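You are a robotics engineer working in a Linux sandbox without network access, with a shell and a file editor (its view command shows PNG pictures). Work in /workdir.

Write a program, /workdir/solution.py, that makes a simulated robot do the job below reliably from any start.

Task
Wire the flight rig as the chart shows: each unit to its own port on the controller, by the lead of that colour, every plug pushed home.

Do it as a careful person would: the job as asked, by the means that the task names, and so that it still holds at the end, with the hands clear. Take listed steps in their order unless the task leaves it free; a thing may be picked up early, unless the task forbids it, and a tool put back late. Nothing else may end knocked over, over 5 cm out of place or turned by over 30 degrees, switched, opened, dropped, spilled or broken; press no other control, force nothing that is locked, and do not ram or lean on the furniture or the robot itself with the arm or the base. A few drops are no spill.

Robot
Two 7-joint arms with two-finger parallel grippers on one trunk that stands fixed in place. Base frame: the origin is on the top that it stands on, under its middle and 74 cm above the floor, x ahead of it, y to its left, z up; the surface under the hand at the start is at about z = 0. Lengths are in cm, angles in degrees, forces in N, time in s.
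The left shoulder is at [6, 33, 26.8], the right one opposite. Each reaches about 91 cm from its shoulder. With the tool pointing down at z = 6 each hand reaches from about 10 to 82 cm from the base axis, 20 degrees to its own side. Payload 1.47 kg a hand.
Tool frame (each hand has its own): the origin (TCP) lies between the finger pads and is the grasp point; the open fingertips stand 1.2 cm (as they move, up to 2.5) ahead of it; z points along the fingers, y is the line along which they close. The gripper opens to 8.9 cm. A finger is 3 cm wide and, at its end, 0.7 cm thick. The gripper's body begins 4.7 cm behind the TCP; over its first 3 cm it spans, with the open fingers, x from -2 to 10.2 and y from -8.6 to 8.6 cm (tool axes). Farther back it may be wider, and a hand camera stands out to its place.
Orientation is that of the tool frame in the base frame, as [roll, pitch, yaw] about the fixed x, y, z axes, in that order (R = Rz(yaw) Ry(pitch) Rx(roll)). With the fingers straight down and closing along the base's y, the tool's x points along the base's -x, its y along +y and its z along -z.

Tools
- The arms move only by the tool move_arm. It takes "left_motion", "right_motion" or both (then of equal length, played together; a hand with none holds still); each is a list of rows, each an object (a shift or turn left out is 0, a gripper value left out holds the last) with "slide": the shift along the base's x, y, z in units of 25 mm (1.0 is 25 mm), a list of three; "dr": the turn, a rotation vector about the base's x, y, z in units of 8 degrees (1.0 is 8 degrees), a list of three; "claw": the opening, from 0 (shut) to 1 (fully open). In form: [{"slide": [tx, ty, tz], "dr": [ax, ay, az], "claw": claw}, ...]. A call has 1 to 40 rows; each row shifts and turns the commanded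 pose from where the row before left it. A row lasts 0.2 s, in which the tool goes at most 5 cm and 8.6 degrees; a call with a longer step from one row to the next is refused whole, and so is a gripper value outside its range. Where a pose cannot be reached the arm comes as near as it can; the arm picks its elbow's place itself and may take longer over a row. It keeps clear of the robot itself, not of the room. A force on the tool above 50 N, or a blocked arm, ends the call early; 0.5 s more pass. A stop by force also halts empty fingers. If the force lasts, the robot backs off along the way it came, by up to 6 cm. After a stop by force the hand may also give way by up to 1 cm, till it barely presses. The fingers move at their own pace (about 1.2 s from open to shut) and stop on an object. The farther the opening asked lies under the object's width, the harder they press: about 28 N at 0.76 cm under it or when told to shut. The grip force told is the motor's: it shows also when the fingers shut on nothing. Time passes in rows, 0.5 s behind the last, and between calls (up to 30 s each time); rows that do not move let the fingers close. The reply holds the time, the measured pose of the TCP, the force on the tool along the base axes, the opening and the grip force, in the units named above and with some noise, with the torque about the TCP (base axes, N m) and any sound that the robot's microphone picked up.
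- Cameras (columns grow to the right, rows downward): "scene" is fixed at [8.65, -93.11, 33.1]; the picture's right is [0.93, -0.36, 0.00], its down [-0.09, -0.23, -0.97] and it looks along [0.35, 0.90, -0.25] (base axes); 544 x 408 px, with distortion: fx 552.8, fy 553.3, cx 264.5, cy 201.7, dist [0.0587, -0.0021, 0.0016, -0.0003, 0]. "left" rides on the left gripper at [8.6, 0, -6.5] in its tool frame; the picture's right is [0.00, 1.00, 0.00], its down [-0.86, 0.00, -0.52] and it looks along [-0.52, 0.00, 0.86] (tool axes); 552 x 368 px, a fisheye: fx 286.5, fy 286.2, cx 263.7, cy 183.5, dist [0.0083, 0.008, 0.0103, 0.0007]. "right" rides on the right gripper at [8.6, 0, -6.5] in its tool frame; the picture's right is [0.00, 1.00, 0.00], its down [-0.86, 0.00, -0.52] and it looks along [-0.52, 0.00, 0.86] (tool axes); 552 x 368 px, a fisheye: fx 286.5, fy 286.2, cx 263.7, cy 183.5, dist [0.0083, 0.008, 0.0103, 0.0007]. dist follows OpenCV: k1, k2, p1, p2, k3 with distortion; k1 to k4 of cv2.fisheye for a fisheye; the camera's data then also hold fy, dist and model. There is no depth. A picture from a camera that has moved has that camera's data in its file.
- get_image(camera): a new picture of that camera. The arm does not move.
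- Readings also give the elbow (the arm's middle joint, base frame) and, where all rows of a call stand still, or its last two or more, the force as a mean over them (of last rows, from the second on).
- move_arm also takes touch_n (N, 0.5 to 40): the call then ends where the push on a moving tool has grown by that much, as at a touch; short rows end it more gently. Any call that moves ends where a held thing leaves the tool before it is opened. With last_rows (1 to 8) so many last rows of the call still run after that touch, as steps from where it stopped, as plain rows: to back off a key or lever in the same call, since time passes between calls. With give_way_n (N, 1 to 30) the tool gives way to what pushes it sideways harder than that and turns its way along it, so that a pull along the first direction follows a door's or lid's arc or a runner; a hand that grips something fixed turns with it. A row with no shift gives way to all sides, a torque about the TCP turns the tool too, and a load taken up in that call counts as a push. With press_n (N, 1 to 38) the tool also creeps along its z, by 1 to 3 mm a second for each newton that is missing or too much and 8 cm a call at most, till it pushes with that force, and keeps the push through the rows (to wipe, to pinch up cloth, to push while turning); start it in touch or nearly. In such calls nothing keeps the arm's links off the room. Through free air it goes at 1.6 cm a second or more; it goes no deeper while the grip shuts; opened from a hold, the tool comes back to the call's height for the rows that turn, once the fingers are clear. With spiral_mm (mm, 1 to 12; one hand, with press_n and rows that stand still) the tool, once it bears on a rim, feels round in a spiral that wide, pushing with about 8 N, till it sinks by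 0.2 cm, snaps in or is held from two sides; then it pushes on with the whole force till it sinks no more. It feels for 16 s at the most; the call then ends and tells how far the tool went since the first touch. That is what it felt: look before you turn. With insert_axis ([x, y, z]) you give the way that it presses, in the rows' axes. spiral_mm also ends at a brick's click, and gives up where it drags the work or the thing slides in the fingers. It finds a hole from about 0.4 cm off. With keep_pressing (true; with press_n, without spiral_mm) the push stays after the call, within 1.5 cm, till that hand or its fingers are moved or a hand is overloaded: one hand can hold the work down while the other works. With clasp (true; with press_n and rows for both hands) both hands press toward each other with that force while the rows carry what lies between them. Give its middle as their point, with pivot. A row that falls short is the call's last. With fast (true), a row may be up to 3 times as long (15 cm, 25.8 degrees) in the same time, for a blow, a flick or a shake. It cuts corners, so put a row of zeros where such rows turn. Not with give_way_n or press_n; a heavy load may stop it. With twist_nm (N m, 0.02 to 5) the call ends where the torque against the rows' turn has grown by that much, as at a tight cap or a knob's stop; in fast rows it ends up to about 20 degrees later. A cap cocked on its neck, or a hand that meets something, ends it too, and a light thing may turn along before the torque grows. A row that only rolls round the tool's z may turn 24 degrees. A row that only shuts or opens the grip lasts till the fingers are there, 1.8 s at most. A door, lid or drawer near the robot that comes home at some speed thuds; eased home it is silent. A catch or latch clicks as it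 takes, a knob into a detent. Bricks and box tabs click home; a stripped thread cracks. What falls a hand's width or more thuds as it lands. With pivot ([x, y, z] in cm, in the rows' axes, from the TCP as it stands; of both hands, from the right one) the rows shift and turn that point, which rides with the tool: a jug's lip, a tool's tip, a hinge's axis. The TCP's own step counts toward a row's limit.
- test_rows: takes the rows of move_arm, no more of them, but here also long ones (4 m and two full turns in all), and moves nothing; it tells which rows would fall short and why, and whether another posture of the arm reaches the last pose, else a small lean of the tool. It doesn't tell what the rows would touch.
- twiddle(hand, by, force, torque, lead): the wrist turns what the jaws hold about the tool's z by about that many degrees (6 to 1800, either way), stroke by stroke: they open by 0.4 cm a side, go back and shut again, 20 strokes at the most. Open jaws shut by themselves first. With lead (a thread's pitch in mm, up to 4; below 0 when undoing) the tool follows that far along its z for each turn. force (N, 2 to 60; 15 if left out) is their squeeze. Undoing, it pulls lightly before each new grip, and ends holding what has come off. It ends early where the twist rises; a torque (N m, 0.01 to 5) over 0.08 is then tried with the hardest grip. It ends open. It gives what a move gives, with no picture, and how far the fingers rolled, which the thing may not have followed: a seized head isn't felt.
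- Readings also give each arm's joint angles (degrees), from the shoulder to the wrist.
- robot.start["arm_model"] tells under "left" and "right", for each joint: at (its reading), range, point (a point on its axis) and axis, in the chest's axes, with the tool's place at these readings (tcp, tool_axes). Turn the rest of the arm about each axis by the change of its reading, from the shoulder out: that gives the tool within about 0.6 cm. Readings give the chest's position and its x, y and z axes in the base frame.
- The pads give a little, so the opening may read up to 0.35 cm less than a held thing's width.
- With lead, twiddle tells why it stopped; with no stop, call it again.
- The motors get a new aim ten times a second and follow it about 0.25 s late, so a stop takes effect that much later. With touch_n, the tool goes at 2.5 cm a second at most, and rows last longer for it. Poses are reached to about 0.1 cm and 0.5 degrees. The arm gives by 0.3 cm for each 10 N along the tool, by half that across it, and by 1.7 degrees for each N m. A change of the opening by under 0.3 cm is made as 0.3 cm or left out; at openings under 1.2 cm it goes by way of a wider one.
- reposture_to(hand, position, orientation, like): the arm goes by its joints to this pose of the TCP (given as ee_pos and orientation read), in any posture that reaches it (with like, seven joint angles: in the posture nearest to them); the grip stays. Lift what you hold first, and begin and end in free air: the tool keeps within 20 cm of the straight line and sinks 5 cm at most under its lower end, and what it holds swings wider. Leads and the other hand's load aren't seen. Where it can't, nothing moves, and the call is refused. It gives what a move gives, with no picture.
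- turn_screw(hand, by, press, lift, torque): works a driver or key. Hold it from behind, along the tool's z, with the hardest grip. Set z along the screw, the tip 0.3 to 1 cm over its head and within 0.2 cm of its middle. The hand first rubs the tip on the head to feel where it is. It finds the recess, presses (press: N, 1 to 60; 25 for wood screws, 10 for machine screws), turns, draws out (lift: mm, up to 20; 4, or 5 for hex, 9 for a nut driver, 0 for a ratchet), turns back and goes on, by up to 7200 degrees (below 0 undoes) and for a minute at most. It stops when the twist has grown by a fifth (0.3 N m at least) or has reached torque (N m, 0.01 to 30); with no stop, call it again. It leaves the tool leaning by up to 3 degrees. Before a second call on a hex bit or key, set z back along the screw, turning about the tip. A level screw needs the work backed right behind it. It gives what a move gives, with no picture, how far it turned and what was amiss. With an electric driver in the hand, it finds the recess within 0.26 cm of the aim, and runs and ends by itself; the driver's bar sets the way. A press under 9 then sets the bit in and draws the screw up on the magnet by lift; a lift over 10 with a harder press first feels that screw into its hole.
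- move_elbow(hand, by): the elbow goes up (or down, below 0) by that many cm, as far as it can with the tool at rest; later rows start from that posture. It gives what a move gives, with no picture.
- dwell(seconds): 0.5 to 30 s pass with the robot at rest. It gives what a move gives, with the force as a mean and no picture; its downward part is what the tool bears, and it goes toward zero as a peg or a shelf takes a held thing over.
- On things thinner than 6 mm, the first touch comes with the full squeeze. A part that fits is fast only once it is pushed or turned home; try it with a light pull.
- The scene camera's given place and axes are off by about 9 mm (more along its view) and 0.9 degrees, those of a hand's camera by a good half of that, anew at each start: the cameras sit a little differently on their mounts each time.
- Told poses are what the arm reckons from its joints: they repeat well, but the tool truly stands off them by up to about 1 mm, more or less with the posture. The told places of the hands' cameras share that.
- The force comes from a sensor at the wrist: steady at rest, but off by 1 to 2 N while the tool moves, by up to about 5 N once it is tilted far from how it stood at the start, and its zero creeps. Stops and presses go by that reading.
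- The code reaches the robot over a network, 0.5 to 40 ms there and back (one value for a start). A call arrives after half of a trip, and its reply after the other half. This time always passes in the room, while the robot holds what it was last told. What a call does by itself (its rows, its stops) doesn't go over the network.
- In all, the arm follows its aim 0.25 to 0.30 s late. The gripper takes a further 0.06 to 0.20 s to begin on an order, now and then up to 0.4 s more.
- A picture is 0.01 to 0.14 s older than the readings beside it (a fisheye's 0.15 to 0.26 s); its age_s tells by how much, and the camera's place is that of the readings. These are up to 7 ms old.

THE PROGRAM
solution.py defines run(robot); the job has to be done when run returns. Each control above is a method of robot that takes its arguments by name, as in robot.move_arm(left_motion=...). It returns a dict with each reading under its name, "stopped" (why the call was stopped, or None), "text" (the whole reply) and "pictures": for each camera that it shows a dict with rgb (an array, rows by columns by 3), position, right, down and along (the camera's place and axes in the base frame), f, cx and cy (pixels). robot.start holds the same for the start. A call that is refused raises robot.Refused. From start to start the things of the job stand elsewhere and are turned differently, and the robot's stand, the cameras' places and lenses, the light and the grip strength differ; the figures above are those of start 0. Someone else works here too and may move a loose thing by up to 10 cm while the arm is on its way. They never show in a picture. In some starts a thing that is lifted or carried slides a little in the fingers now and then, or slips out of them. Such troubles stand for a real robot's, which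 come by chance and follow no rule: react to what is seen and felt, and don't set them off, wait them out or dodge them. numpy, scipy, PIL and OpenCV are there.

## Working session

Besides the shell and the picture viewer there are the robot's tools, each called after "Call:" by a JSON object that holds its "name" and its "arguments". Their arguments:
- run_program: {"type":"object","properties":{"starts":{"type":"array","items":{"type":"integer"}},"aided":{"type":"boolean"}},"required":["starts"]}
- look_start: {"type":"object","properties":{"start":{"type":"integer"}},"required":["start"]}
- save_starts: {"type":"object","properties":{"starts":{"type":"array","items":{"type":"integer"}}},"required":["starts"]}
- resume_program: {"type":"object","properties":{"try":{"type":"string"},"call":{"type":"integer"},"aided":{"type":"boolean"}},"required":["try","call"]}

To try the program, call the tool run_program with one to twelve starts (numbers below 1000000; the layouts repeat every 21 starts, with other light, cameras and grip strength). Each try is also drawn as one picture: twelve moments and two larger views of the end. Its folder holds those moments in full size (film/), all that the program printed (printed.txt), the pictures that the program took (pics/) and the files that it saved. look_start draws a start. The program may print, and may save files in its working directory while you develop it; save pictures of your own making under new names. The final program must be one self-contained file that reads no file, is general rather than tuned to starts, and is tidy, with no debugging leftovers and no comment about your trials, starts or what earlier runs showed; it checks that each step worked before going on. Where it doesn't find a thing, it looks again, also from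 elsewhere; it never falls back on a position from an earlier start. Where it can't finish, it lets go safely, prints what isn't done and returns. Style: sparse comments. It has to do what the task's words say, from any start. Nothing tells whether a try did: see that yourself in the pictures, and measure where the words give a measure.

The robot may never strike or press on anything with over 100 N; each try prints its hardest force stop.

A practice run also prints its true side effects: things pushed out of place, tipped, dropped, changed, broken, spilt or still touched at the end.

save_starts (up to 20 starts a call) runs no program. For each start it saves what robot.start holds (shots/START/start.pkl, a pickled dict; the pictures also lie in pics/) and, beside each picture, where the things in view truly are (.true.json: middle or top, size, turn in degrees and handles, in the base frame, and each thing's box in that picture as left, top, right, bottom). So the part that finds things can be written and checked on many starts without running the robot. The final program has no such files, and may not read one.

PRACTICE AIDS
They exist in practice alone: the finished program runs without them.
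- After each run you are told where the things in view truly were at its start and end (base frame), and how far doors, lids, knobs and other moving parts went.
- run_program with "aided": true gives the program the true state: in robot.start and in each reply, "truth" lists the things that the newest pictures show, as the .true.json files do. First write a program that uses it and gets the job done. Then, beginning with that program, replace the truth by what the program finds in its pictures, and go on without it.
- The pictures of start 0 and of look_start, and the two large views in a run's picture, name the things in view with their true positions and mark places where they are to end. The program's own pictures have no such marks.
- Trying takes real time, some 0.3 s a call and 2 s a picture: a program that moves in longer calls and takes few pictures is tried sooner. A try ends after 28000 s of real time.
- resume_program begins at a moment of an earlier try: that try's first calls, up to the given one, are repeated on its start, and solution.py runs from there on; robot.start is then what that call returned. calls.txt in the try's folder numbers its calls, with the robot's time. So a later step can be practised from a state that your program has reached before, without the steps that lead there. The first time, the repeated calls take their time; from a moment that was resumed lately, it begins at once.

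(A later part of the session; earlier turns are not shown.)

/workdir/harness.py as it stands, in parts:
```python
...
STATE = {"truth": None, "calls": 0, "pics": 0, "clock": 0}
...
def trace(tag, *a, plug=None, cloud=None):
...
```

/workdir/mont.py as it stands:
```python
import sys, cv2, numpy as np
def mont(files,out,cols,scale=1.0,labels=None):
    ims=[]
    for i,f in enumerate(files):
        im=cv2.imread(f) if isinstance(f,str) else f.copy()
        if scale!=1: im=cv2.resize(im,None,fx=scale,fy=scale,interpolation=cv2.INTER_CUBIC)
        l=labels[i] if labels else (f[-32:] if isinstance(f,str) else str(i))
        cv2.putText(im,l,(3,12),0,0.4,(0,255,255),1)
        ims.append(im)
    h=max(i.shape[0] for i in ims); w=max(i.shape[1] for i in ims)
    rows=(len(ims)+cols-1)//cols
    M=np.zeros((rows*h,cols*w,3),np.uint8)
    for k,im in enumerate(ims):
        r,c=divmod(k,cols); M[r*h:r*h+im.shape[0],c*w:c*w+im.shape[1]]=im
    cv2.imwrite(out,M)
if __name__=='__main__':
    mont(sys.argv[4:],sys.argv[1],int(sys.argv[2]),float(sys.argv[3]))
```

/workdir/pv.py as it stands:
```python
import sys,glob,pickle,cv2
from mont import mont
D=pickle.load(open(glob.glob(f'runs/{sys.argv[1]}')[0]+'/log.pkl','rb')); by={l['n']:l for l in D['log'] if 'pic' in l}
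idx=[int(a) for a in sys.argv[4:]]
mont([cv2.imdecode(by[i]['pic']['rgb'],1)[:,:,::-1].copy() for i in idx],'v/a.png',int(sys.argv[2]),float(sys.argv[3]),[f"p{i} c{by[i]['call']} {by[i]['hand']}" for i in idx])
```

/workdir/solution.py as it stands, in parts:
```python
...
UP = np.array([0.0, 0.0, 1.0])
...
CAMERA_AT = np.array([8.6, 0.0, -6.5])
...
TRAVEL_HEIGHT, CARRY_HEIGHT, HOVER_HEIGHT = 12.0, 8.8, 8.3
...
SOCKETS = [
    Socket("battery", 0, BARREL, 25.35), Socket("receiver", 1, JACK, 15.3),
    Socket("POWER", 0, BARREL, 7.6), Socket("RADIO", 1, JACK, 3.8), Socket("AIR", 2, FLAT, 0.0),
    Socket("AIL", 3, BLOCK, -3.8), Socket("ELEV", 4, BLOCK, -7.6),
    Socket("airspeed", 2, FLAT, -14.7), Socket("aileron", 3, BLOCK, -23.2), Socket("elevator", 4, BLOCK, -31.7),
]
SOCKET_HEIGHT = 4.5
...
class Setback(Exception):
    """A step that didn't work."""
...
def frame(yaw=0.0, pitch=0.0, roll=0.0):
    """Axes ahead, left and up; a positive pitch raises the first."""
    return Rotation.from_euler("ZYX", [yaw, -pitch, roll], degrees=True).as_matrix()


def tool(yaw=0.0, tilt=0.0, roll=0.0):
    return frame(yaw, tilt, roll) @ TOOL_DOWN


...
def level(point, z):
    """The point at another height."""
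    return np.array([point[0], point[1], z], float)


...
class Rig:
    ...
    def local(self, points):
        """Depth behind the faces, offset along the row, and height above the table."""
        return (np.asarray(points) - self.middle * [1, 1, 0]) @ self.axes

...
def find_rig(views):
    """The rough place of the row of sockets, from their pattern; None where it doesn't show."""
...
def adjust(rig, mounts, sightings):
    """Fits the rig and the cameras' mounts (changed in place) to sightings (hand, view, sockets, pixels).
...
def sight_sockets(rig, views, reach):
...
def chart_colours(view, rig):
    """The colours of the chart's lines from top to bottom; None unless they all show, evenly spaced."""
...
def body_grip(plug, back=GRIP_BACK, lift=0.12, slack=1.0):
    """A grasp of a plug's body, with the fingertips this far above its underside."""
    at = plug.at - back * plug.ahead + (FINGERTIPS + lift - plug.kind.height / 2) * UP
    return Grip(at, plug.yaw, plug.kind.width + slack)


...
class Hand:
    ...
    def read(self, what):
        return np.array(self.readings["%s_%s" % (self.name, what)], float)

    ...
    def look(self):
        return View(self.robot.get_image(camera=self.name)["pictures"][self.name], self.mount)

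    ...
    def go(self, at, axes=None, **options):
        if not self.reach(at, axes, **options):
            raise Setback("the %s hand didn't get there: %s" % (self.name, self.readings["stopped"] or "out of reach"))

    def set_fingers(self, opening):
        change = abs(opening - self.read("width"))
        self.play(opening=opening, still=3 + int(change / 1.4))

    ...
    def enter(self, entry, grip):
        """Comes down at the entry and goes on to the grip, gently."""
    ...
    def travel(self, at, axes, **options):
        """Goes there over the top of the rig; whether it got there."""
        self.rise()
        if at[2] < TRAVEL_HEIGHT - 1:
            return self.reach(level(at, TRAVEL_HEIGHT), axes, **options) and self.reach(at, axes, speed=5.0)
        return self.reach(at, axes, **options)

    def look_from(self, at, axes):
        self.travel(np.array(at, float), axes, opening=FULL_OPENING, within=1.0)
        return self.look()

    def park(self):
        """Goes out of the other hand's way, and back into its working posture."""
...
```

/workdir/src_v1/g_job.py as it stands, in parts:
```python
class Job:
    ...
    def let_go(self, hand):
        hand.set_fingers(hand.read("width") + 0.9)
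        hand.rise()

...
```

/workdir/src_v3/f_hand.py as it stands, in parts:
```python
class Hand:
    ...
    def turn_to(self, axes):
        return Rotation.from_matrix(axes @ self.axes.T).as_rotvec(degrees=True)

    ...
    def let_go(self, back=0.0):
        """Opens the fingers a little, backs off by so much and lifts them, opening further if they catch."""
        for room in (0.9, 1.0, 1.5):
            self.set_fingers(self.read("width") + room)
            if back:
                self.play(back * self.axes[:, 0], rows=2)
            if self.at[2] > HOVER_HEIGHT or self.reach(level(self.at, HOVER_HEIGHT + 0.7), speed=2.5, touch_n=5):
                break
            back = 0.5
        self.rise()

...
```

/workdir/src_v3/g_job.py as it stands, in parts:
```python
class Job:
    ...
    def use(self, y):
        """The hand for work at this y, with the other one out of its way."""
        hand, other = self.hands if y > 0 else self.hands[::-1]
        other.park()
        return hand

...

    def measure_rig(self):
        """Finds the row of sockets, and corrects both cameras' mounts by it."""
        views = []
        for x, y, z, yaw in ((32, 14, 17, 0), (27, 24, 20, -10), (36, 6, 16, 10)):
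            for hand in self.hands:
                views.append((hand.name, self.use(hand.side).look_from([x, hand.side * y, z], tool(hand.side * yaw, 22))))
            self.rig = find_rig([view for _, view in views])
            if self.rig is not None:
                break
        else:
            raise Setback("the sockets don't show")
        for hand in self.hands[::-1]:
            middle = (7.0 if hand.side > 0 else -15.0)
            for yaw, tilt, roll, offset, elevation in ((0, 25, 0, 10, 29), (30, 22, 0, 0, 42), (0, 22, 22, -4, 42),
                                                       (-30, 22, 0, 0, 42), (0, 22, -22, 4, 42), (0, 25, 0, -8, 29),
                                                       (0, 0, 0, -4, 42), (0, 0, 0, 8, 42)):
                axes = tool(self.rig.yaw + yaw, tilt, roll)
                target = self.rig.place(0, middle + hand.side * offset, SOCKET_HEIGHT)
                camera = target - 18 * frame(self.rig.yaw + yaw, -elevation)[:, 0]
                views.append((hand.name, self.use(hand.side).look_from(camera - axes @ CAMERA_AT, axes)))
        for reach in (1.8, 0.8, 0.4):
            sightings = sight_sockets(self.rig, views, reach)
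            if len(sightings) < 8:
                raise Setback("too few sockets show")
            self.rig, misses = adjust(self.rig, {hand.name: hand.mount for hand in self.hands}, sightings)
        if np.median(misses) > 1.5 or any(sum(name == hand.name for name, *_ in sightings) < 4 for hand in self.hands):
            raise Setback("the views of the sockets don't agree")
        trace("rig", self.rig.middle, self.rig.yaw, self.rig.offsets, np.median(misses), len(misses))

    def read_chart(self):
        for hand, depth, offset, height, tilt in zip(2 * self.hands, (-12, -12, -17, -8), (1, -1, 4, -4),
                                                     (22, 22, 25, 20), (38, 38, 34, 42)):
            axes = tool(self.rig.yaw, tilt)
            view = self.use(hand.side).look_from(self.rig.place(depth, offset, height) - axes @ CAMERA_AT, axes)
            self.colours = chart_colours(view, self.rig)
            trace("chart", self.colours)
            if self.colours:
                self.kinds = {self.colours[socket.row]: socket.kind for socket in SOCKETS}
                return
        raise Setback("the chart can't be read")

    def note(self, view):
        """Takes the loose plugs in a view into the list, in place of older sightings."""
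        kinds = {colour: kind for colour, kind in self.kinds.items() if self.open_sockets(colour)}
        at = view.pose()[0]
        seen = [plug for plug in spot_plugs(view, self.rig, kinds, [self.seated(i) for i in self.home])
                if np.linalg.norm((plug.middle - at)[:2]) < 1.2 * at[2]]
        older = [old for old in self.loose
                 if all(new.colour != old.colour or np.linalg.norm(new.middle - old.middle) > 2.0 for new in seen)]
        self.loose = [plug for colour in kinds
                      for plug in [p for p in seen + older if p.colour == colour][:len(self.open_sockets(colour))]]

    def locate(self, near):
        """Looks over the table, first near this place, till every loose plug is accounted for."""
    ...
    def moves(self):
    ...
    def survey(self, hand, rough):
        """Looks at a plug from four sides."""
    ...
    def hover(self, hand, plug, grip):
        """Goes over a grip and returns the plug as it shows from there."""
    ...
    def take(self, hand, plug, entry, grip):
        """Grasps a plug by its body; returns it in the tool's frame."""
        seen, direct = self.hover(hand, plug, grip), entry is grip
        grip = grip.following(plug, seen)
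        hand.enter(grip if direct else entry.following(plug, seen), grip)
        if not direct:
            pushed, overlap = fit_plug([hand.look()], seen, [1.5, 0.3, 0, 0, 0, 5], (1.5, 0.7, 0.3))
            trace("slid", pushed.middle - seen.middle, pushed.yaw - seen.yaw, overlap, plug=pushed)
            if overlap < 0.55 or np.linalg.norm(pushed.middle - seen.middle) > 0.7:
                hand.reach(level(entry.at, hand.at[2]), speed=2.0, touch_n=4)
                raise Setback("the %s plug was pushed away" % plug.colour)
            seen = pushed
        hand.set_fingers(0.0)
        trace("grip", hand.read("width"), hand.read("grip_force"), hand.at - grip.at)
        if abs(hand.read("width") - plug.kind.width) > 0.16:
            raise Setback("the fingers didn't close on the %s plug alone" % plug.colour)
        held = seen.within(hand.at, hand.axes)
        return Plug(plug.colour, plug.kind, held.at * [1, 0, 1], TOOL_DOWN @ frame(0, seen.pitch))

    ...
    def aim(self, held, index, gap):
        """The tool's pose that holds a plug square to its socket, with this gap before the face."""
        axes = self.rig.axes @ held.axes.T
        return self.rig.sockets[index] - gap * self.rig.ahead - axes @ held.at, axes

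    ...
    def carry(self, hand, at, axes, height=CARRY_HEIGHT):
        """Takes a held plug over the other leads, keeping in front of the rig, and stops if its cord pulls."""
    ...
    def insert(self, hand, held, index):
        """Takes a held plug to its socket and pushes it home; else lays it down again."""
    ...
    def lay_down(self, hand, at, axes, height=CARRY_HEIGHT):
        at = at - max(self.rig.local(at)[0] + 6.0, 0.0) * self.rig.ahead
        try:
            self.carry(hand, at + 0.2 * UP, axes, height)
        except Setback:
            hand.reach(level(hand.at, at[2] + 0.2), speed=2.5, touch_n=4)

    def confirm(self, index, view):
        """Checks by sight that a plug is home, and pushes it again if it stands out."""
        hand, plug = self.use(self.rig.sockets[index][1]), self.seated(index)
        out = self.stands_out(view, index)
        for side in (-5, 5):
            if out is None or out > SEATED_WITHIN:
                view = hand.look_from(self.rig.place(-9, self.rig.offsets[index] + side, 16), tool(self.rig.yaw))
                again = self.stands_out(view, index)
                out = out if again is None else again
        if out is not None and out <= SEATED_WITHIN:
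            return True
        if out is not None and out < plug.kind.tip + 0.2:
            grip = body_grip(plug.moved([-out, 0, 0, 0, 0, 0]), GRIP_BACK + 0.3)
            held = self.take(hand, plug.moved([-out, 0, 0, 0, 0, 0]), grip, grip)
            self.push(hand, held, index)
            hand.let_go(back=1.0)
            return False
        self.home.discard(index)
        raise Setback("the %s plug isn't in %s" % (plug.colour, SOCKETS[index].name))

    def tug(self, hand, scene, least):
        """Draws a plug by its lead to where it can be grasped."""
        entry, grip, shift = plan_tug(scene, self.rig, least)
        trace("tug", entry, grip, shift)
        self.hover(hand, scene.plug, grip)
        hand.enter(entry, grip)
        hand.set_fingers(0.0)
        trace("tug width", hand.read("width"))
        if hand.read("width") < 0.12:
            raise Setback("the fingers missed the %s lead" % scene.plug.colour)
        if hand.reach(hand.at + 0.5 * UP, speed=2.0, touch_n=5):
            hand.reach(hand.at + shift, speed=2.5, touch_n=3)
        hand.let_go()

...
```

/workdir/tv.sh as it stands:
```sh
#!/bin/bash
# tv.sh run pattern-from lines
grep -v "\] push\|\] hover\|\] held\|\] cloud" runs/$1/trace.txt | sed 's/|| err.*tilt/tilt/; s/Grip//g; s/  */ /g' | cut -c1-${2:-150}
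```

```bash
cd /workdir && python3 - <<'EOF'
s=open('src/g_job.py').read()
a=s.index('    def measure_rig'); b=s.index('    def note(')
s=s[:a]+'''    def measure_rig(self):
        """Finds the row of sockets, from more places if need be."""
        views = []
        for x, y, z, yaw in ((32, 14, 17, 0), (27, 24, 20, -10), (36, 6, 16, 10), (24, 10, 22, 0)):
            for hand in self.hands:
                views.append((hand.name, self.use(hand.side).look_from([x, hand.side * y, z], tool(hand.side * yaw, 22))))
            self.rig = find_rig([view for _, view in views])
            if self.rig is not None and self.calibrate(views):
                return
            for hand in self.hands:
                hand.mount[:] = 0
        raise Setback("the sockets don't show")

    def calibrate(self, views):
        """Looks at the sockets closely and corrects the rig and both cameras' mounts by them; whether the views agree."""
        views = list(views)
        for hand in self.hands[::-1]:
            middle = 7.0 if hand.side > 0 else -15.0
            for yaw, tilt, roll, offset, elevation in ((0, 25, 0, 10, 29), (30, 22, 0, 0, 42), (0, 22, 22, -4, 42),
                                                       (-30, 22, 0, 0, 42), (0, 22, -22, 4, 42), (0, 25, 0, -8, 29),
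                                                       (0, 0, 0, -4, 42), (0, 0, 0, 8, 42)):
                axes = tool(self.rig.yaw + yaw, tilt, roll)
                target = self.rig.place(0, middle + hand.side * offset, SOCKET_HEIGHT)
                camera = target - 18 * frame(self.rig.yaw + yaw, -elevation)[:, 0]
                views.append((hand.name, self.use(hand.side).look_from(camera - axes @ CAMERA_AT, axes)))
        for reach in (1.8, 0.8, 0.4):
            sightings = sight_sockets(self.rig, views, reach)
            if any(sum(name == hand.name for name, *_ in sightings) < 4 for hand in self.hands):
                return False
            self.rig, misses = adjust(self.rig, {hand.name: hand.mount for hand in self.hands}, sightings)
        trace("rig", self.rig.middle, self.rig.yaw, self.rig.offsets, np.median(misses), len(misses))
        return np.median(misses) < 1.5

    def read_chart(self):
        for depth, offset, height, tilt in ((-12, 1, 22, 38), (-10, -10, 21, 46), (-10, 9, 21, 46), (-17, -20, 25, 38),
                                            (-17, 20, 25, 38), (-8, -3, 20, 52)):
            axes, at = tool(self.rig.yaw, tilt), self.rig.place(depth, offset, height)
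            self.colours = chart_colours(self.use(at[1]).look_from(at - axes @ CAMERA_AT, axes), self.rig)
            trace("chart", self.colours)
            if self.colours:
                self.kinds = {self.colours[socket.row]: socket.kind for socket in SOCKETS}
                return
        raise Setback("the chart can't be read")

'''+s[b:]
s=s.replace('''        self.hover(hand, scene.plug, grip)
        hand.enter(entry, grip)
        hand.set_fingers(0.0)
        trace("tug width"''','''        if not hand.travel(level(entry.at, HOVER_HEIGHT), tool(grip.yaw), opening=entry.opening):
            raise Setback("the %s lead is out of reach" % scene.plug.colour)
        hand.enter(entry, grip)
        hand.set_fingers(0.0)
        trace("tug width"''')
open('src/g_job.py','w').write(s)
EOF
cat > exp_flip.py <<'EOF'

def work(self):
    for hand in self.hands: hand.park()
    self.measure_rig(); self.read_chart()
    self.locate(self.rig.sockets[9])
    for colour, name, sense in (("orange", "elevator", 1), ("blue", "airspeed", -1)):
        for roll in (75, 52, 0):
            self.locate(self.rig.sockets[9])
            ms = [m for m in self.moves() if SOCKETS[m.index].name == name]
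            if not ms: trace("lost"); break
            move = ms[0]
            hand = self.use(-5)
            try:
                scene = self.survey(hand, move.plug); plug = scene.plug
                grip = body_grip(plug)
                if roll == 0:
                    held = self.take(hand, plug, grip, grip); self.insert(hand, held, move.index)
                else:
                    self.hover(hand, plug, grip); hand.enter(grip, grip); hand.set_fingers(0)
                    trace("width", hand.read("width"))
                    place = level(hand.at, 9); place[0] = min(place[0], 33)
                    hand.go(level(hand.at, 9), speed=2.5)
                    axes = tool(0, 0, sense * roll)
                    trace("go", hand.reach(place, axes, speed=2.5, touch_n=8), hand.at, hand.read("contact_force"), hand.read("joint angles"), hand.read("elbow"))
                    trace("down", hand.reach(level(place, 4.6 if roll > 60 else 2.9), axes, speed=2.5, touch_n=5), hand.at, hand.read("contact_force"))
                    hand.look()
                    hand.set_fingers(hand.read("width") + 1.0); hand.look()
                    hand.reach(hand.at - 3 * axes[:, 2], speed=2.5, touch_n=5); hand.look()
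                    hand.reach(level(hand.at, 12), speed=5)
                    hand.reach(hand.at, tool())
            except Setback as e:
                trace("setback", e); hand.let_go()
            self.loose = [p for p in self.loose if p.colour != colour]
Job.work = work
EOF
cat src/*.py harness.py exp_flip.py > solution.py
```

```text
(no output)
```

Call:
{"name": "run_program", "arguments": {"starts": [42], "aided": true}}

```text
start 42: the program ran to its end; ended at 428 s after 281 calls; force stops 0; side effects: none; picture: runs/017_start42/film.png
truly, at the start (base frame, cm): red rig lead middle [26.2, 26.0, 0.3]; red plug middle [38.4, 25.2, 0.7], turned -123.0 degrees; red plug middle [33.9, 14.3, 0.6], turned -128.0 degrees; yellow rig lead middle [27.5, 15.7, 0.2]; yellow plug middle [39.7, 20.1, 0.7], turned -99.0 degrees; yellow plug middle [39.0, 9.0, 0.7], turned -97.0 degrees; blue rig lead middle [27.8, -5.5, 0.2]; blue plug middle [39.9, -9.9, 0.6], turned -85.0 degrees; blue plug middle [38.9, 1.1, 0.6], turned -85.0 degrees; green rig lead middle [24.9, -22.5, 0.2]; green plug middle [37.6, -25.7, 0.7], turned -79.0 degrees; green plug middle [35.5, -14.9, 0.7], turned -79.0 degrees; orange rig lead middle [26.4, -36.8, 0.2]; orange plug middle [38.2, -42.4, 0.7], turned -91.0 degrees; orange plug middle [38.3, -31.4, 0.7], turned -91.0 degrees; wiring chart middle [65.6, -13.4, 13.3], turned -92.0 degrees
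truly, at the end (base frame, cm): red rig lead middle [26.2, 26.0, 0.3]; red plug middle [38.4, 25.2, 0.7], turned -123.0 degrees; red plug middle [33.9, 14.3, 0.6], turned -128.0 degrees; yellow rig lead middle [27.5, 15.7, 0.2]; yellow plug middle [39.7, 20.1, 0.7], turned -99.0 degrees; yellow plug middle [39.0, 9.0, 0.7], turned -97.0 degrees; blue rig lead middle [25.7, -5.7, 0.2]; blue plug middle [35.5, -12.1, 0.6], turned -86.0 degrees; blue plug middle [38.9, 1.1, 0.6], turned -85.0 degrees; green rig lead middle [24.9, -22.6, 0.2]; green plug middle [37.6, -25.7, 0.7], turned -79.0 degrees; green plug middle [35.6, -15.2, 0.7], turned -80.0 degrees; orange rig lead middle [29.3, -31.9, 1.3]; orange plug middle [42.8, -30.5, 4.5], turned -90.0 degrees; orange plug middle [38.3, -31.3, 0.7], turned -103.0 degrees; wiring chart middle [65.6, -13.4, 13.3], turned -92.0 degrees
Not wired: battery, receiver, POWER, RADIO, AIR, AIL, ELEV, airspeed, aileron
something is in the way of the right hand's fingers | something is in the way of the right hand's fingers
asides 0, pops 0, tugs 0, slides 0, home 1, setbacks 0, calls 281, pics 70, cpu 26, wall 341
```

```bash
cd /workdir && ./tv.sh 017_start42 230; grep -n "\] push" runs/017_start42/trace.txt | tail -3
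```

```text
[c57 p18] rig [44.01 1.15 4.52] -0.03 [ 25.29 15.28 7.59 3.79 -0. -3.8 -7.59 -14.68 -23.17 -31.66] 0.34 105
[c60 p19] chart ['red', 'yellow', 'blue', 'green', 'orange']
[c80 p26] survey orange [ 38.13 -42.41 0.58] -0.47 0.82 -0.66 0.90 tilt 90
[c89 p27] width 1.61
[c91 p27] go True [ 32.97 -42.46 9.05] [-0.5 -0.2 0.7] [ -39.8 57.6 -13.7 106.8 -136. -94.7 -86.9] [ 26.3 -51.6 38.2]
[c92 p27] down True [ 32.94 -42.43 4.61] [-0.6 -0.4 1.1]
[c96 p29] STOP stopped in row 3 (right hand): the force on the tool changed by as much as was asked; the (array([ 33. , -42.39, 4.95]), [-0.3, -1.1, 2.2])
[c112 p35] survey orange [ 33.97 -39.05 0.59] 5.91 1.14 0.26 0.90 tilt 90
[c120 p36] width 1.61
[c122 p36] go True [ 33.05 -39.15 9.05] [-0.5 -0.1 0.4] [ -13. 43.6 -38.3 124.2 -127.7 -83.3 -92.1] [ 27.91 -41.41 45.2 ]
[c123 p36] down True [ 33. -39.11 2.95] [-0.4 -0.1 0.6]
[c143 p44] survey orange [ 33.54 -36.8 0.62] 9.41 0.89 0.33 0.90 tilt 90
[c152 p45] grip 1.61 25.10 [-0. 0.06 -0.06]
[c180 p47] seat elevator -0.00 0.93 tilt 90
[c193 p52] survey blue [40.04 -9.85 0.53] 5.59 0.26 0.76 0.89 tilt 90
[c201 p53] width 1.72
[c207 p53] go False [33.86 -9.95 9.09] [-0.1 0.1 -0.1] [ 82.4 76.9 -50. 71.5 -175.1 -94.6 37.9] [13.9 -4.49 30.1 ]
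[c212 p53] down False [ 33.7 -10.08 8.51] [0. 0.3 0.1]
[c243 p62] survey blue [ 35.59 -12.15 0.61] 3.88 0.64 1.77 0.89 tilt 90
[c250 p63] STOP stopped in row 12 (right hand): the force on the tool changed by as much as was asked; the (array([ 35.17, -12.19, 3.79]), [0.0, -0.2, 1.8])
[c250 p63] setback something is in the way of the right hand's fingers
[c268 p69] survey blue [ 35.6 -12.14 0.57] 3.91 0.35 1.17 0.90 tilt 90
[c275 p70] STOP stopped in row 12 (right hand): the force on the tool changed by as much as was asked; the (array([ 35.08, -12.19, 3.77]), [0.3, 0.0, 0.8])
[c275 p70] setback something is in the way of the right hand's fingers
30:[c173 p46] push 0.38 [-14.2   -0.41   1.3 ] [ 1.3  -0.01  0.09] False
31:[c174 p46] push 0.38 [-14.4   -0.51   1.5 ] [ 1.3  -0.01  0.09] False
32:[c175 p46] push -0.04 [-9.1  0.7 -3. ] [ 1.7  -0.04  0.07] True
```

```bash
cd /workdir && python3 pv.py 017_start42 4 0.55 28 29 30 35 37 38 39 44
```

```text
(no output)
```

View /workdir/v/a.png

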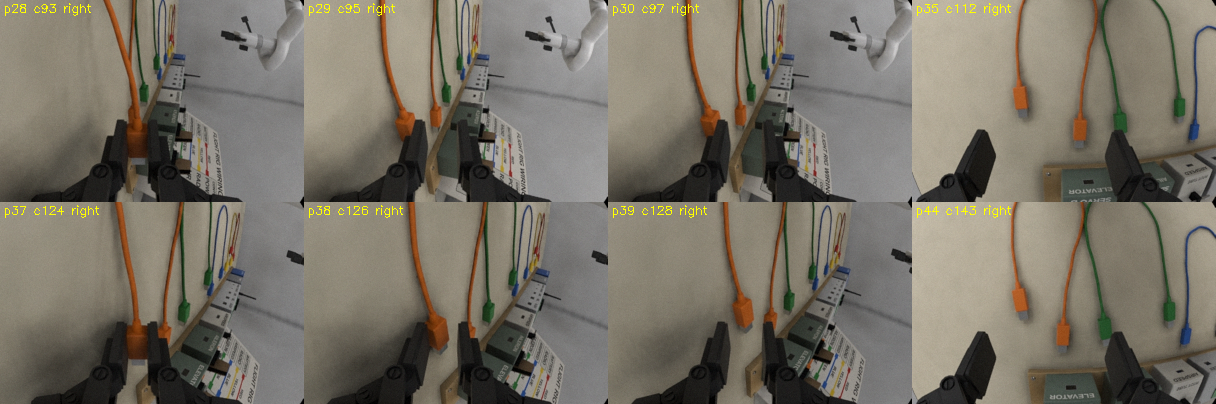

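```bash
cd /workdir && python3 - <<'EOF'
s=open('src/g_job.py').read()
s=s.replace('''        if abs(hand.read("width") - plug.kind.width) > 0.16:
            raise''','''        if not plug.kind.round and abs(hand.read("width") - plug.kind.height) < 0.1:
            self.roll_over(hand)
            raise Setback("the %s plug lay on its side" % plug.colour)
        if abs(hand.read("width") - plug.kind.width) > 0.16:
            raise''')
s=s.replace('''    def confirm(self, index, view):''','''    def roll_over(self, hand):
        """Leans the hand over, low above the table, so that the plug in it will fall onto its broad face."""
        origin = hand.at, hand.axes
        at = hand.at - max(self.rig.local(hand.at)[0] + 11.0, 0.0) * self.rig.ahead
        try:
            self.carry(hand, level(at, 3.1), tool(self.rig.yaw, 0, -58 * hand.side))
        except Setback:
            self.lay_down(hand, *origin)

    def confirm(self, index, view):''')
open('src/g_job.py','w').write(s)
s=open('src/f_hand.py').read()
s=s.replace('''            if self.at[2] > HOVER_HEIGHT or self.reach(level(self.at, HOVER_HEIGHT + 0.7), speed=2.5, touch_n=5):
                break''','''            clear = self.at - (HOVER_HEIGHT + 0.7 - self.at[2]) * self.axes[:, 2]
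            if self.at[2] > HOVER_HEIGHT or self.reach(clear, speed=2.5, touch_n=5):
                break''')
open('src/f_hand.py','w').write(s)
EOF
cat > exp_drop.py <<'EOF'

_insert = Job.insert
def insert(self, hand, held, index):
    rng = STATE.setdefault("rng", np.random.default_rng(int(abs(self.rig.middle[0] * 1e5 + self.rig.middle[1] * 1e6))))
    if STATE.get("drops", 0) < 3 and rng.random() < 0.3:
        STATE["drops"] = STATE.get("drops", 0) + 1
        at, axes = self.aim(held, index, held.kind.tip + 1.2)
        f = rng.uniform(0.1, 1.15)
        try:
            if f > 1: self.carry(hand, at, axes)
            else:
                hand.go(level(hand.at, CARRY_HEIGHT), speed=2.5, within=1.0, touch_n=6)
                hand.go(hand.at + f * (level(at, CARRY_HEIGHT) - hand.at), Rotation.from_rotvec(f * hand.turn_to(axes), degrees=True).as_matrix() @ hand.axes, speed=2.5, within=1.0, touch_n=6)
        except Setback: pass
        hand.set_fingers(hand.read("width") + 0.5)
        hand.reach(hand.at + 2 * UP); hand.set_fingers(0)
        trace("DROP", SOCKETS[index].name, f, hand.at)
        raise Setback("TESTDROP")
    _insert(self, hand, held, index)
Job.insert = insert
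EOF
cat src/*.py harness.py exp_drop.py > solution.py
```

```text
(no output)
```

Call:
{"name": "run_program", "arguments": {"starts": [60,63,64,65,66,68,69,71], "aided": true}}

```text
start 60: the program ran to its end; ended at 1109 s after 714 calls; force stops 0; side effects: none; picture: runs/018_start60/film.png
truly, at the start (base frame, cm): red rig lead middle [28.3, 29.5, 0.2]; red plug middle [38.3, 37.8, 0.7], turned -75.0 degrees; red plug middle [41.1, 27.1, 0.7], turned -75.0 degrees; yellow rig lead middle [19.2, -2.1, 0.3]; yellow plug middle [28.1, 7.5, 0.6], turned -67.0 degrees; yellow plug middle [32.3, -2.6, 0.7], turned -67.0 degrees; blue rig lead middle [23.8, 5.9, 0.2]; blue plug middle [36.7, 4.3, 0.6], turned -72.0 degrees; blue plug middle [33.3, 14.7, 0.6], turned -72.0 degrees; green rig lead middle [23.5, -15.8, 0.2]; green plug middle [31.5, -26.2, 0.7], turned -118.0 degrees; green plug middle [36.6, -16.4, 0.7], turned -118.0 degrees; orange rig lead middle [29.4, -43.3, 0.2]; orange plug middle [42.0, -47.0, 0.7], turned -81.0 degrees; orange plug middle [40.3, -36.1, 0.7], turned -82.0 degrees; wiring chart middle [64.5, -1.8, 13.3], turned -92.0 degrees
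truly, at the end (base frame, cm): red rig lead middle [31.5, 17.5, 2.1]; red plug middle [42.6, 26.5, 4.5], turned -90.0 degrees; red plug middle [42.6, 8.8, 4.5], turned -90.0 degrees; yellow rig lead middle [33.0, 6.0, 2.2]; yellow plug middle [42.9, 16.5, 4.5], turned -90.0 degrees; yellow plug middle [42.8, 5.0, 4.5], turned -90.0 degrees; blue rig lead middle [34.5, -0.4, 2.9]; blue plug middle [42.6, -13.5, 4.5], turned -90.0 degrees; blue plug middle [42.6, 1.2, 4.5], turned -90.0 degrees; green rig lead middle [31.8, -12.4, 1.9]; green plug middle [42.8, -22.0, 4.5], turned -90.0 degrees; green plug middle [42.8, -2.6, 4.5], turned -90.0 degrees; orange rig lead middle [32.3, -18.4, 2.4]; orange plug middle [42.8, -30.5, 4.5], turned -91.0 degrees; orange plug middle [42.8, -6.4, 4.5], turned -90.0 degrees
All ten plugs are home.
TESTDROP | TESTDROP | TESTDROP
asides 0, pops 0, tugs 3, slides 0, home 10, setbacks 6, calls 714, pics 135, cpu 44, wall 1182

start 63: the program ran to its end; ended at 906 s after 616 calls; force stops 0; side effects: none; picture: runs/018_start63/film.png
truly, at the start (base frame, cm): red rig lead middle [26.2, 26.0, 0.3]; red plug middle [38.4, 25.2, 0.7], turned -123.0 degrees; red plug middle [33.9, 14.3, 0.6], turned -128.0 degrees; yellow rig lead middle [27.5, 15.7, 0.2]; yellow plug middle [39.7, 20.1, 0.7], turned -99.0 degrees; yellow plug middle [39.0, 9.0, 0.7], turned -97.0 degrees; blue rig lead middle [27.8, -5.5, 0.2]; blue plug middle [39.9, -9.9, 0.6], turned -85.0 degrees; blue plug middle [38.9, 1.1, 0.6], turned -85.0 degrees; green rig lead middle [24.9, -22.5, 0.2]; green plug middle [37.6, -25.7, 0.7], turned -79.0 degrees; green plug middle [35.5, -14.9, 0.7], turned -79.0 degrees; orange rig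 lead middle [26.4, -36.8, 0.2]; orange plug middle [38.2, -42.4, 0.7], turned -91.0 degrees; orange plug middle [38.3, -31.4, 0.7], turned -91.0 degrees; wiring chart middle [65.6, -13.4, 13.3], turned -92.0 degrees
truly, at the end (base frame, cm): red rig lead middle [31.5, 17.8, 2.2]; red plug middle [42.6, 26.5, 4.5], turned -90.0 degrees; red plug middle [42.6, 8.8, 4.5], turned -90.0 degrees; yellow rig lead middle [31.2, 10.4, 2.1]; yellow plug middle [42.9, 16.5, 4.5], turned -90.0 degrees; yellow plug middle [42.8, 5.0, 4.5], turned -90.0 degrees; blue rig lead middle [31.4, -6.1, 2.1]; blue plug middle [42.6, -13.5, 4.5], turned -90.0 degrees; blue plug middle [42.6, 1.2, 4.5], turned -90.0 degrees; green rig lead middle [32.0, -14.2, 2.3]; green plug middle [42.8, -22.0, 4.5], turned -90.0 degrees; green plug middle [42.8, -2.6, 4.5], turned -90.0 degrees; orange rig lead middle [32.5, -17.3, 2.6]; orange plug middle [42.8, -30.5, 4.5], turned -90.0 degrees; orange plug middle [42.8, -6.4, 4.5], turned -90.0 degrees; wiring chart middle [65.6, -13.4, 13.3], turned -92.0 degrees
All ten plugs are home.
TESTDROP
asides 0, pops 0, tugs 1, slides 1, home 10, setbacks 2, calls 616, pics 114, cpu 37, wall 929

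start 64: the program ran to its end; ended at 1210 s after 771 calls; force stops 0; side effects: none; picture: runs/018_start64/film.png
truly, at the start (base frame, cm): red rig lead middle [28.2, 40.1, 0.2]; red plug middle [40.9, 37.4, 0.7], turned -127.0 degrees; red plug middle [34.2, 28.6, 0.7], turned -127.0 degrees; yellow rig lead middle [18.5, 10.5, 0.2]; yellow plug middle [29.9, 17.4, 0.7], turned -82.0 degrees; yellow plug middle [30.8, 6.6, 0.7], turned -83.0 degrees; blue rig lead middle [38.2, 4.5, 0.5]; blue plug middle [39.3, -6.7, 0.6], turned -102.0 degrees; blue plug middle [41.6, 4.0, 0.6], turned -102.0 degrees; green rig lead middle [18.7, -1.8, 0.2]; green plug middle [28.3, -11.3, 0.7], turned -118.0 degrees; green plug middle [31.0, -1.3, 0.7], turned -115.0 degrees; orange rig lead middle [28.0, -25.3, 0.2]; orange plug middle [40.1, -30.4, 0.7], turned -88.0 degrees; orange plug middle [39.7, -19.4, 0.7], turned -88.0 degrees; wiring chart middle [66.2, -5.9, 13.3], turned -93.0 degrees
truly, at the end (base frame, cm): red rig lead middle [31.5, 17.4, 2.2]; red plug middle [42.6, 26.5, 4.5], turned -90.0 degrees; red plug middle [42.6, 8.8, 4.5], turned -90.0 degrees; yellow rig lead middle [31.2, 10.9, 2.1]; yellow plug middle [42.8, 16.5, 4.5], turned -90.0 degrees; yellow plug middle [42.9, 5.0, 4.5], turned -90.0 degrees; blue rig lead middle [38.8, -1.4, 2.5]; blue plug middle [42.6, -13.5, 4.5], turned -90.0 degrees; blue plug middle [42.6, 1.2, 4.5], turned -91.0 degrees; green rig lead middle [31.7, -12.7, 2.1]; green plug middle [42.8, -22.0, 4.5], turned -90.0 degrees; green plug middle [42.8, -2.6, 4.5], turned -90.0 degrees; orange rig lead middle [32.4, -18.5, 2.1]; orange plug middle [42.8, -30.5, 4.5], turned -90.0 degrees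; orange plug middle [42.8, -6.4, 4.5], turned -90.0 degrees; wiring chart middle [66.2, -5.9, 13.3], turned -93.0 degrees
All ten plugs are home.
TESTDROP | TESTDROP | TESTDROP
asides 2, pops 0, tugs 3, slides 2, home 10, setbacks 6, calls 771, pics 148, cpu 55, wall 1164

start 65: the program ran to its end; ended at 799 s after 541 calls; force stops 0; side effects: none; picture: runs/018_start65/film.png
truly, at the start (base frame, cm): red rig lead middle [15.7, 14.9, 0.3]; red plug middle [23.5, 25.3, 0.7], turned -62.0 degrees; red plug middle [28.7, 15.5, 0.7], turned -62.0 degrees; yellow rig lead middle [27.0, 15.6, 0.6]; yellow plug middle [40.3, 20.5, 0.7], turned -110.0 degrees; yellow plug middle [36.5, 10.2, 0.7], turned -110.0 degrees; blue rig lead middle [25.1, -0.7, 0.2]; blue plug middle [36.4, -7.1, 0.6], turned -91.0 degrees; blue plug middle [37.0, 3.9, 0.6], turned -94.0 degrees; green rig lead middle [21.5, -11.4, 0.3]; green plug middle [34.6, -12.0, 0.7], turned -68.0 degrees; green plug middle [30.4, -1.8, 0.7], turned -68.0 degrees; orange rig lead middle [24.4, -37.6, 0.2]; orange plug middle [37.1, -41.0, 0.7], turned -80.0 degrees; orange plug middle [35.2, -30.1, 0.7], turned -80.0 degrees; wiring chart middle [64.9, 0.3, 13.3], turned -88.0 degrees
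truly, at the end (base frame, cm): red rig lead middle [31.5, 17.6, 2.1]; red plug middle [42.6, 26.5, 4.5], turned -90.0 degrees; red plug middle [42.6, 8.8, 4.5], turned -90.0 degrees; yellow rig lead middle [32.3, 7.1, 2.4]; yellow plug middle [42.8, 16.5, 4.5], turned -90.0 degrees; yellow plug middle [42.8, 5.0, 4.5], turned -90.0 degrees; blue rig lead middle [31.4, -6.6, 2.1]; blue plug middle [42.6, -13.5, 4.5], turned -90.0 degrees; blue plug middle [42.6, 1.2, 4.5], turned -90.0 degrees; green rig lead middle [31.7, -12.3, 2.2]; green plug middle [42.8, -22.0, 4.5], turned -90.0 degrees; green plug middle [42.8, -2.6, 4.5], turned -90.0 degrees; orange rig lead middle [32.3, -18.4, 2.3]; orange plug middle [42.7, -30.5, 4.5], turned -90.0 degrees; orange plug middle [42.8, -6.4, 4.5], turned -90.0 degrees
All ten plugs are home.

asides 0, pops 0, tugs 0, slides 1, home 10, setbacks 0, calls 541, pics 103, cpu 35, wall 860

start 66: the program ran to its end; ended at 1503 s after 1076 calls; force stops 0; side effects: none; picture: runs/018_start66/film.png
truly, at the start (base frame, cm): red rig lead middle [29.7, 35.2, 0.2]; red plug middle [41.7, 39.9, 0.7], turned -94.0 degrees; red plug middle [41.0, 28.9, 0.7], turned -94.0 degrees; yellow rig lead middle [23.1, 15.5, 0.2]; yellow plug middle [34.2, 21.5, 0.7], turned -84.0 degrees; yellow plug middle [35.7, 11.7, 0.7], turned -88.0 degrees; blue rig lead middle [25.9, 12.9, 0.3]; blue plug middle [36.3, 5.4, 0.6], turned -100.0 degrees; blue plug middle [38.5, 16.1, 0.6], turned -100.0 degrees; green rig lead middle [20.5, -6.3, 0.2]; green plug middle [31.9, -12.7, 0.7], turned -95.0 degrees; green plug middle [32.8, -1.8, 0.7], turned -95.0 degrees; orange rig lead middle [25.5, -39.3, 0.2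]; orange plug middle [38.5, -41.4, 0.7], turned -74.0 degrees; orange plug middle [35.5, -30.8, 0.7], turned -74.0 degrees; wiring chart middle [64.3, -1.0, 13.3], turned -89.0 degrees
truly, at the end (base frame, cm): red rig lead middle [32.1, 15.4, 2.3]; red plug middle [42.6, 26.5, 4.5], turned -90.0 degrees; red plug middle [42.6, 8.8, 4.4], turned -91.0 degrees; yellow rig lead middle [31.4, 12.4, 2.0]; yellow plug middle [42.9, 16.5, 4.5], turned -90.0 degrees; yellow plug middle [42.9, 5.0, 4.5], turned -90.0 degrees; blue rig lead middle [31.2, -2.1, 1.7]; blue plug middle [42.6, -13.5, 4.5], turned -90.0 degrees; blue plug middle [40.8, 7.7, 0.9], turned -89.0 degrees; green rig lead middle [31.8, -12.6, 2.0]; green plug middle [42.8, -22.0, 4.5], turned -90.0 degrees; green plug middle [42.8, -2.6, 4.5], turned -90.0 degrees; orange rig lead middle [32.3, -18.4, 2.4]; orange plug middle [42.8, -30.5, 4.4], turned -90.0 degrees; orange plug middle [42.8, -6.4, 4.5], turned -90.0 degrees
Not wired: AIR
TESTDROP | TESTDROP | the fingers missed the blue lead | no room to take hold of the blue lead | no room to take hold of the blue lead | no room to take hold of the blue lead | no room to take hold of the blue lead | no room to take hold of the blue lead | no room to take hold of the blue lead | no room to take hold of the blue 
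asides 0, pops 0, tugs 1, slides 2, home 9, setbacks 68, calls 1076, pics 278, cpu 94, wall 1530

start 68: the program ran to its end; ended at 933 s after 611 calls; force stops 0; side effects: none; picture: runs/018_start68/film.png
truly, at the start (base frame, cm): red rig lead middle [30.6, 44.6, 0.2]; red plug middle [43.3, 47.2, 0.7], turned -104.0 degrees; red plug middle [40.7, 36.5, 0.7], turned -104.0 degrees; yellow rig lead middle [26.8, 15.6, 0.3]; yellow plug middle [39.7, 18.5, 0.7], turned -102.0 degrees; yellow plug middle [37.3, 7.7, 0.7], turned -102.0 degrees; blue rig lead middle [22.1, 12.0, 0.2]; blue plug middle [30.6, 2.3, 0.6], turned -114.0 degrees; blue plug middle [35.0, 12.3, 0.6], turned -113.0 degrees; green rig lead middle [25.7, -13.4, 0.4]; green plug middle [38.0, -15.0, 0.7], turned -68.0 degrees; green plug middle [35.9, -4.4, 0.7], turned -68.0 degrees; orange rig lead middle [25.8, -23.8, 0.2]; orange plug middle [35.4, -32.8, 0.7], turned -109.0 degrees; orange plug middle [38.8, -22.3, 0.7], turned -109.0 degrees; wiring chart middle [65.3, -1.9, 13.3], turned -89.0 degrees
truly, at the end (base frame, cm): red rig lead middle [31.5, 27.5, 2.2]; red plug middle [42.6, 36.5, 4.5], turned -90.0 degrees; red plug middle [42.6, 18.8, 4.5], turned -90.0 degrees; yellow rig lead middle [31.2, 21.0, 2.1]; yellow plug middle [42.9, 26.5, 4.5], turned -90.0 degrees; yellow plug middle [42.8, 15.0, 4.5], turned -90.0 degrees; blue rig lead middle [31.4, 3.1, 2.1]; blue plug middle [42.6, -3.5, 4.5], turned -90.0 degrees; blue plug middle [42.6, 11.2, 4.5], turned -90.0 degrees; green rig lead middle [31.7, -2.2, 2.2]; green plug middle [42.8, -12.0, 4.5], turned -90.0 degrees; green plug middle [42.8, 7.4, 4.5], turned -90.0 degrees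; orange rig lead middle [32.3, -8.4, 2.3]; orange plug middle [42.8, -20.5, 4.5], turned -90.0 degrees; orange plug middle [42.8, 3.6, 4.5], turned -90.0 degrees
All ten plugs are home.
TESTDROP
asides 0, pops 0, tugs 1, slides 2, home 10, setbacks 2, calls 611, pics 115, cpu 35, wall 966

start 69: the program ran to its end; ended at 1201 s after 787 calls; force stops 0; side effects: none; picture: runs/018_start69/film.png
truly, at the start (base frame, cm): red rig lead middle [14.8, 15.4, 0.2]; red plug middle [22.7, 25.7, 0.7], turned -63.0 degrees; red plug middle [27.7, 15.9, 0.7], turned -63.0 degrees; yellow rig lead middle [26.0, 7.0, 0.2]; yellow plug middle [36.5, 14.9, 0.7], turned -78.0 degrees; yellow plug middle [38.8, 4.2, 0.7], turned -78.0 degrees; blue rig lead middle [28.0, -5.9, 0.4]; blue plug middle [39.1, -12.4, 0.6], turned -93.0 degrees; blue plug middle [39.7, -1.4, 0.6], turned -93.0 degrees; green rig lead middle [17.4, -4.9, 0.2]; green plug middle [28.8, -11.4, 0.7], turned -95.0 degrees; green plug middle [29.8, -0.5, 0.7], turned -95.0 degrees; orange rig lead middle [24.4, -23.7, 0.2]; orange plug middle [36.5, -28.8, 0.7], turned -88.0 degrees; orange plug middle [36.1, -17.8, 0.7], turned -88.0 degrees; wiring chart middle [65.7, -3.0, 13.3], turned -90.0 degrees
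truly, at the end (base frame, cm): red rig lead middle [31.5, 17.4, 2.2]; red plug middle [42.6, 26.5, 4.5], turned -90.0 degrees; red plug middle [42.6, 8.8, 4.5], turned -90.0 degrees; yellow rig lead middle [31.2, 11.0, 2.1]; yellow plug middle [42.9, 16.5, 4.5], turned -90.0 degrees; yellow plug middle [42.9, 5.0, 4.5], turned -90.0 degrees; blue rig lead middle [31.8, -5.6, 2.0]; blue plug middle [42.6, -13.5, 4.5], turned -90.0 degrees; blue plug middle [42.6, 1.2, 4.5], turned -90.0 degrees; green rig lead middle [32.1, -11.1, 2.7]; green plug middle [42.8, -22.0, 4.5], turned -90.0 degrees; green plug middle [42.8, -2.6, 4.5], turned -90.0 degrees; orange rig lead middle [32.4, -18.7, 2.2]; orange plug middle [42.8, -30.5, 4.5], turned -90.0 degrees; orange plug middle [42.8, -6.4, 4.5], turned -90.0 degrees
All ten plugs are home.
TESTDROP | TESTDROP | something is in the way of the right hand's fingers | TESTDROP | something is in the way of the right hand's fingers
asides 0, pops 0, tugs 4, slides 2, home 10, setbacks 9, calls 787, pics 153, cpu 54, wall 1232

start 71: the program ran to its end; ended at 956 s after 644 calls; force stops 0; side effects: none; picture: runs/018_start71/film.png
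truly, at the start (base frame, cm): red rig lead middle [28.7, 19.0, 0.3]; red plug middle [39.2, 26.4, 0.7], turned -80.0 degrees; red plug middle [41.2, 15.6, 0.7], turned -80.0 degrees; yellow rig lead middle [17.5, 15.4, 0.2]; yellow plug middle [30.5, 17.3, 0.7], turned -106.0 degrees; yellow plug middle [27.4, 6.8, 0.7], turned -106.0 degrees; blue rig lead middle [28.1, 0.0, 0.2]; blue plug middle [39.9, -4.6, 0.6], turned -88.0 degrees; blue plug middle [39.6, 6.3, 0.6], turned -88.0 degrees; green rig lead middle [20.0, -18.1, 0.2]; green plug middle [32.1, -23.1, 0.7], turned -88.0 degrees; green plug middle [31.7, -12.2, 0.7], turned -88.0 degrees; orange rig lead middle [27.2, -28.3, 0.2]; orange plug middle [37.4, -35.1, 0.7], turned -106.0 degrees; orange plug middle [40.4, -24.5, 0.7], turned -106.0 degrees; wiring chart middle [66.2, 4.1, 13.3], turned -94.0 degrees
truly, at the end (base frame, cm): red rig lead middle [31.5, 17.9, 2.2]; red plug middle [42.6, 26.5, 4.5], turned -90.0 degrees; red plug middle [42.6, 8.8, 4.5], turned -90.0 degrees; yellow rig lead middle [31.2, 10.3, 2.1]; yellow plug middle [42.9, 16.5, 4.5], turned -90.0 degrees; yellow plug middle [42.9, 5.0, 4.5], turned -90.0 degrees; blue rig lead middle [31.4, -6.9, 2.2]; blue plug middle [42.6, -13.5, 4.5], turned -90.0 degrees; blue plug middle [42.6, 1.2, 4.5], turned -90.0 degrees; green rig lead middle [31.7, -11.9, 2.1]; green plug middle [42.8, -22.0, 4.5], turned -90.0 degrees; green plug middle [42.8, -2.6, 4.5], turned -90.0 degrees; orange rig lead middle [32.4, -19.2, 2.3]; orange plug middle [42.8, -30.5, 4.5], turned -90.0 degrees; orange plug middle [42.8, -6.4, 4.5], turned -90.0 degrees; wiring chart middle [66.2, 4.1, 13.3], turned -94.0 degrees
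All ten plugs are home.
TESTDROP | TESTDROP | TESTDROP
asides 1, pops 0, tugs 0, slides 0, home 10, setbacks 3, calls 644, pics 125, cpu 43, wall 1024
```

```bash
cd /workdir && ./tv.sh 018_start66 170 | grep -v "\] seat\|\] grip" | sed -n '3,62p'
```

```text
[c67 p23] order ['AIL', 'aileron', 'airspeed', 'AIR', 'receiver', 'RADIO', 'POWER', 'battery', 'ELEV', 'elevator'] [0. 0. 0. 0. 0. 0. 0. 0. 0. 0.]
[c78 p27] survey green [32.72 -1.73 0.63] -4.45 2.27 -0.57 0.83 tilt 90
[c78 p27] plan AIL ([32.22 -1.7 2.66] -4 2.6) ([32.22 -1.7 2.66] -4 2.6) 0.00 
[c91 p28] DROP AIL 0.21 [33.87 -1.98 10.79]
[c91 p28] setback TESTDROP
[c95 p29] order ['aileron', 'AIL', 'airspeed', 'AIR', 'receiver', 'RADIO', 'POWER', 'battery', 'ELEV', 'elevator'] [0. 0. 0. 0. 0. 0. 0. 0. 0. 0.]
[c106 p33] survey green [ 31.81 -12.72 0.66] -4.17 1.98 -0.33 0.83 tilt 90
[c106 p33] plan aileron ([ 31.31 -12.68 2.66] -4 2.6) ([ 31.31 -12.68 2.66] -4 2.6) 0.00 
[c142 p37] order ['airspeed', 'AIL', 'AIR', 'receiver', 'RADIO', 'POWER', 'battery', 'ELEV', 'elevator'] [0. 0. 0. 0. 0. 0. 0. 0. 0.]
[c157 p41] survey blue [36.45 5.38 0.52] -9.17 -0.39 2.68 0.90 tilt 90
[c157 p41] plan airspeed ([35.96 5.45 2.66] -9 2.7) ([35.96 5.45 2.66] -9 2.7) 0.00 
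[c195 p45] order ['ELEV', 'AIL', 'AIR', 'receiver', 'RADIO', 'POWER', 'battery', 'elevator'] [0. 0. 0. 0. 0. 0. 0. 0.]
[c207 p49] survey orange [ 35.4 -30.86 0.59] 15.57 1.35 -0.59 0.90 tilt 90
[c207 p49] plan ELEV ([ 34.9 -31. 2.66] 16 2.6) ([ 34.9 -31. 2.66] 16 2.6) 0.00 
[c246 p53] order ['elevator', 'AIL', 'AIR', 'receiver', 'RADIO', 'POWER', 'battery'] [0. 0. 0. 0. 0. 0. 0.]
[c257 p57] survey orange [ 37.98 -38.19 0.6 ] -59.52 -1.17 2.82 0.90 tilt 90
[c257 p57] plan elevator ([ 38.58 -37.27 3.99] -60 0.0) ([ 37.71 -37.77 2.66] -60 2.6) 0.00 
[c269 p59] slid [-0.02 -0.02 0. ] -0.32 0.92 tilt 90
[c295 p61] order ['POWER', 'AIL', 'AIR', 'battery', 'receiver', 'RADIO'] [0. 0. 0. 0. 0. 0.27]
[c307 p65] survey red [41.15 28.91 0.69] -3.78 0.73 0.00 0.92 tilt 90
[c307 p65] plan POWER ([40.66 28.94 2.66] -4 2.3) ([40.66 28.94 2.66] -4 2.3) 0.00 
[c343 p69] order ['battery', 'AIL', 'AIR', 'receiver', 'RADIO'] [0. 0. 0. 0. 0.28]
[c351 p73] survey red [41.56 39. 0.68] 48.91 1.38 0.00 0.91 tilt 90
[c351 p73] plan battery ([41.37 38.77 2.66] 49 2.3) ([41.37 38.77 2.66] 49 2.3) 0.00 
[c381 p76] order ['AIL', 'AIR', 'receiver', 'RADIO'] [0. 0. 0. 0.28]
[c393 p80] survey green [34.17 0.4 0.59] 39.08 1.51 -2.25 0.86 tilt 90
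[c393 p80] plan AIL ([33.76 0.09 2.66] 39 2.6) ([33.76 0.09 2.66] 39 2.6) 0.00 
[c426 p83] order ['AIR', 'receiver', 'RADIO'] [0. 0. 0.26]
[c438 p87] survey blue [38.83 15.57 0.65] 32.39 -3.71 1.12 0.90 tilt 87
[c438 p87] plan AIR ([38.45 15.31 2.66] 33 2.7) ([38.45 15.31 2.66] 33 2.7) 0.00 
[c451 p88] DROP AIR 0.87 [39.91 3.08 10.81]
[c451 p88] setback TESTDROP
[c455 p89] order ['receiver', 'AIR', 'RADIO'] [0. 3. 0.25]
[c466 p93] survey yellow [34.07 21.54 0.67] 5.58 -0.08 0.00 0.91 tilt 90
[c466 p93] plan receiver ([33.63 21. 3.99] 6 0.0) ([33.58 21.5 2.66] 6 2.3) 0.00 
[c477 p95] slid [0. 0.02 0. ] -1.13 0.94 tilt 90
[c506 p98] order ['AIR', 'RADIO'] [3. 0.28]
[c517 p102] survey blue [40.96 6.92 0.97] -7.77 -19.59 -4.50 0.89 tilt 71
[c517 p102] plan AIR None None 
[c517 p102] tug ([36.27 7.18 5.15] -11 0.0) ([36.37 7.67 3.37] -11 1.3) [-5.27 -6.02 -0. ]
[c528 p102] tug width 0.00
[c528 p102] setback the fingers missed the blue lead
[c533 p103] order ['AIR', 'RADIO'] [3. 0.28]
[c544 p107] survey blue [40.91 7.87 0.93] -3.17 -16.54 -2.31 0.86 tilt 74
[c544 p107] plan AIR None None 
[c544 p107] setback no room to take hold of the blue lead
[c548 p108] order ['AIR', 'RADIO'] [3. 0.27]
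[c559 p112] survey blue [40.92 7.87 0.92] -3.37 -15.97 -3.51 0.86 tilt 74
[c559 p112] plan AIR None None 
[c559 p112] setback no room to take hold of the blue lead
[c563 p113] order ['RADIO', 'AIR'] [0.27 6. ]
[c574 p117] survey blue [40.91 7.88 0.94] -3.21 -16.34 -2.45 0.86 tilt 74
[c574 p117] plan AIR None None ASIDE
[c576 p118] order ['RADIO', 'AIR'] [0.27 6. ]
[c587 p122] survey yellow [35.83 11.45 0.68] 14.18 0.36 -0.00 0.91 tilt 90
[c587 p122] plan RADIO ([35.34 11.32 2.66] 14 2.3) ([35.34 11.32 2.66] 14 2.3) 0.00 
[c621 p125] order ['AIR'] [6.]
[c631 p129] survey blue [40.97 7.75 0.94] 1.35 -18.24 -1.56 0.86 tilt 73
[c631 p129] plan AIR None None 
[c631 p129] setback no room to take hold of the blue lead
```

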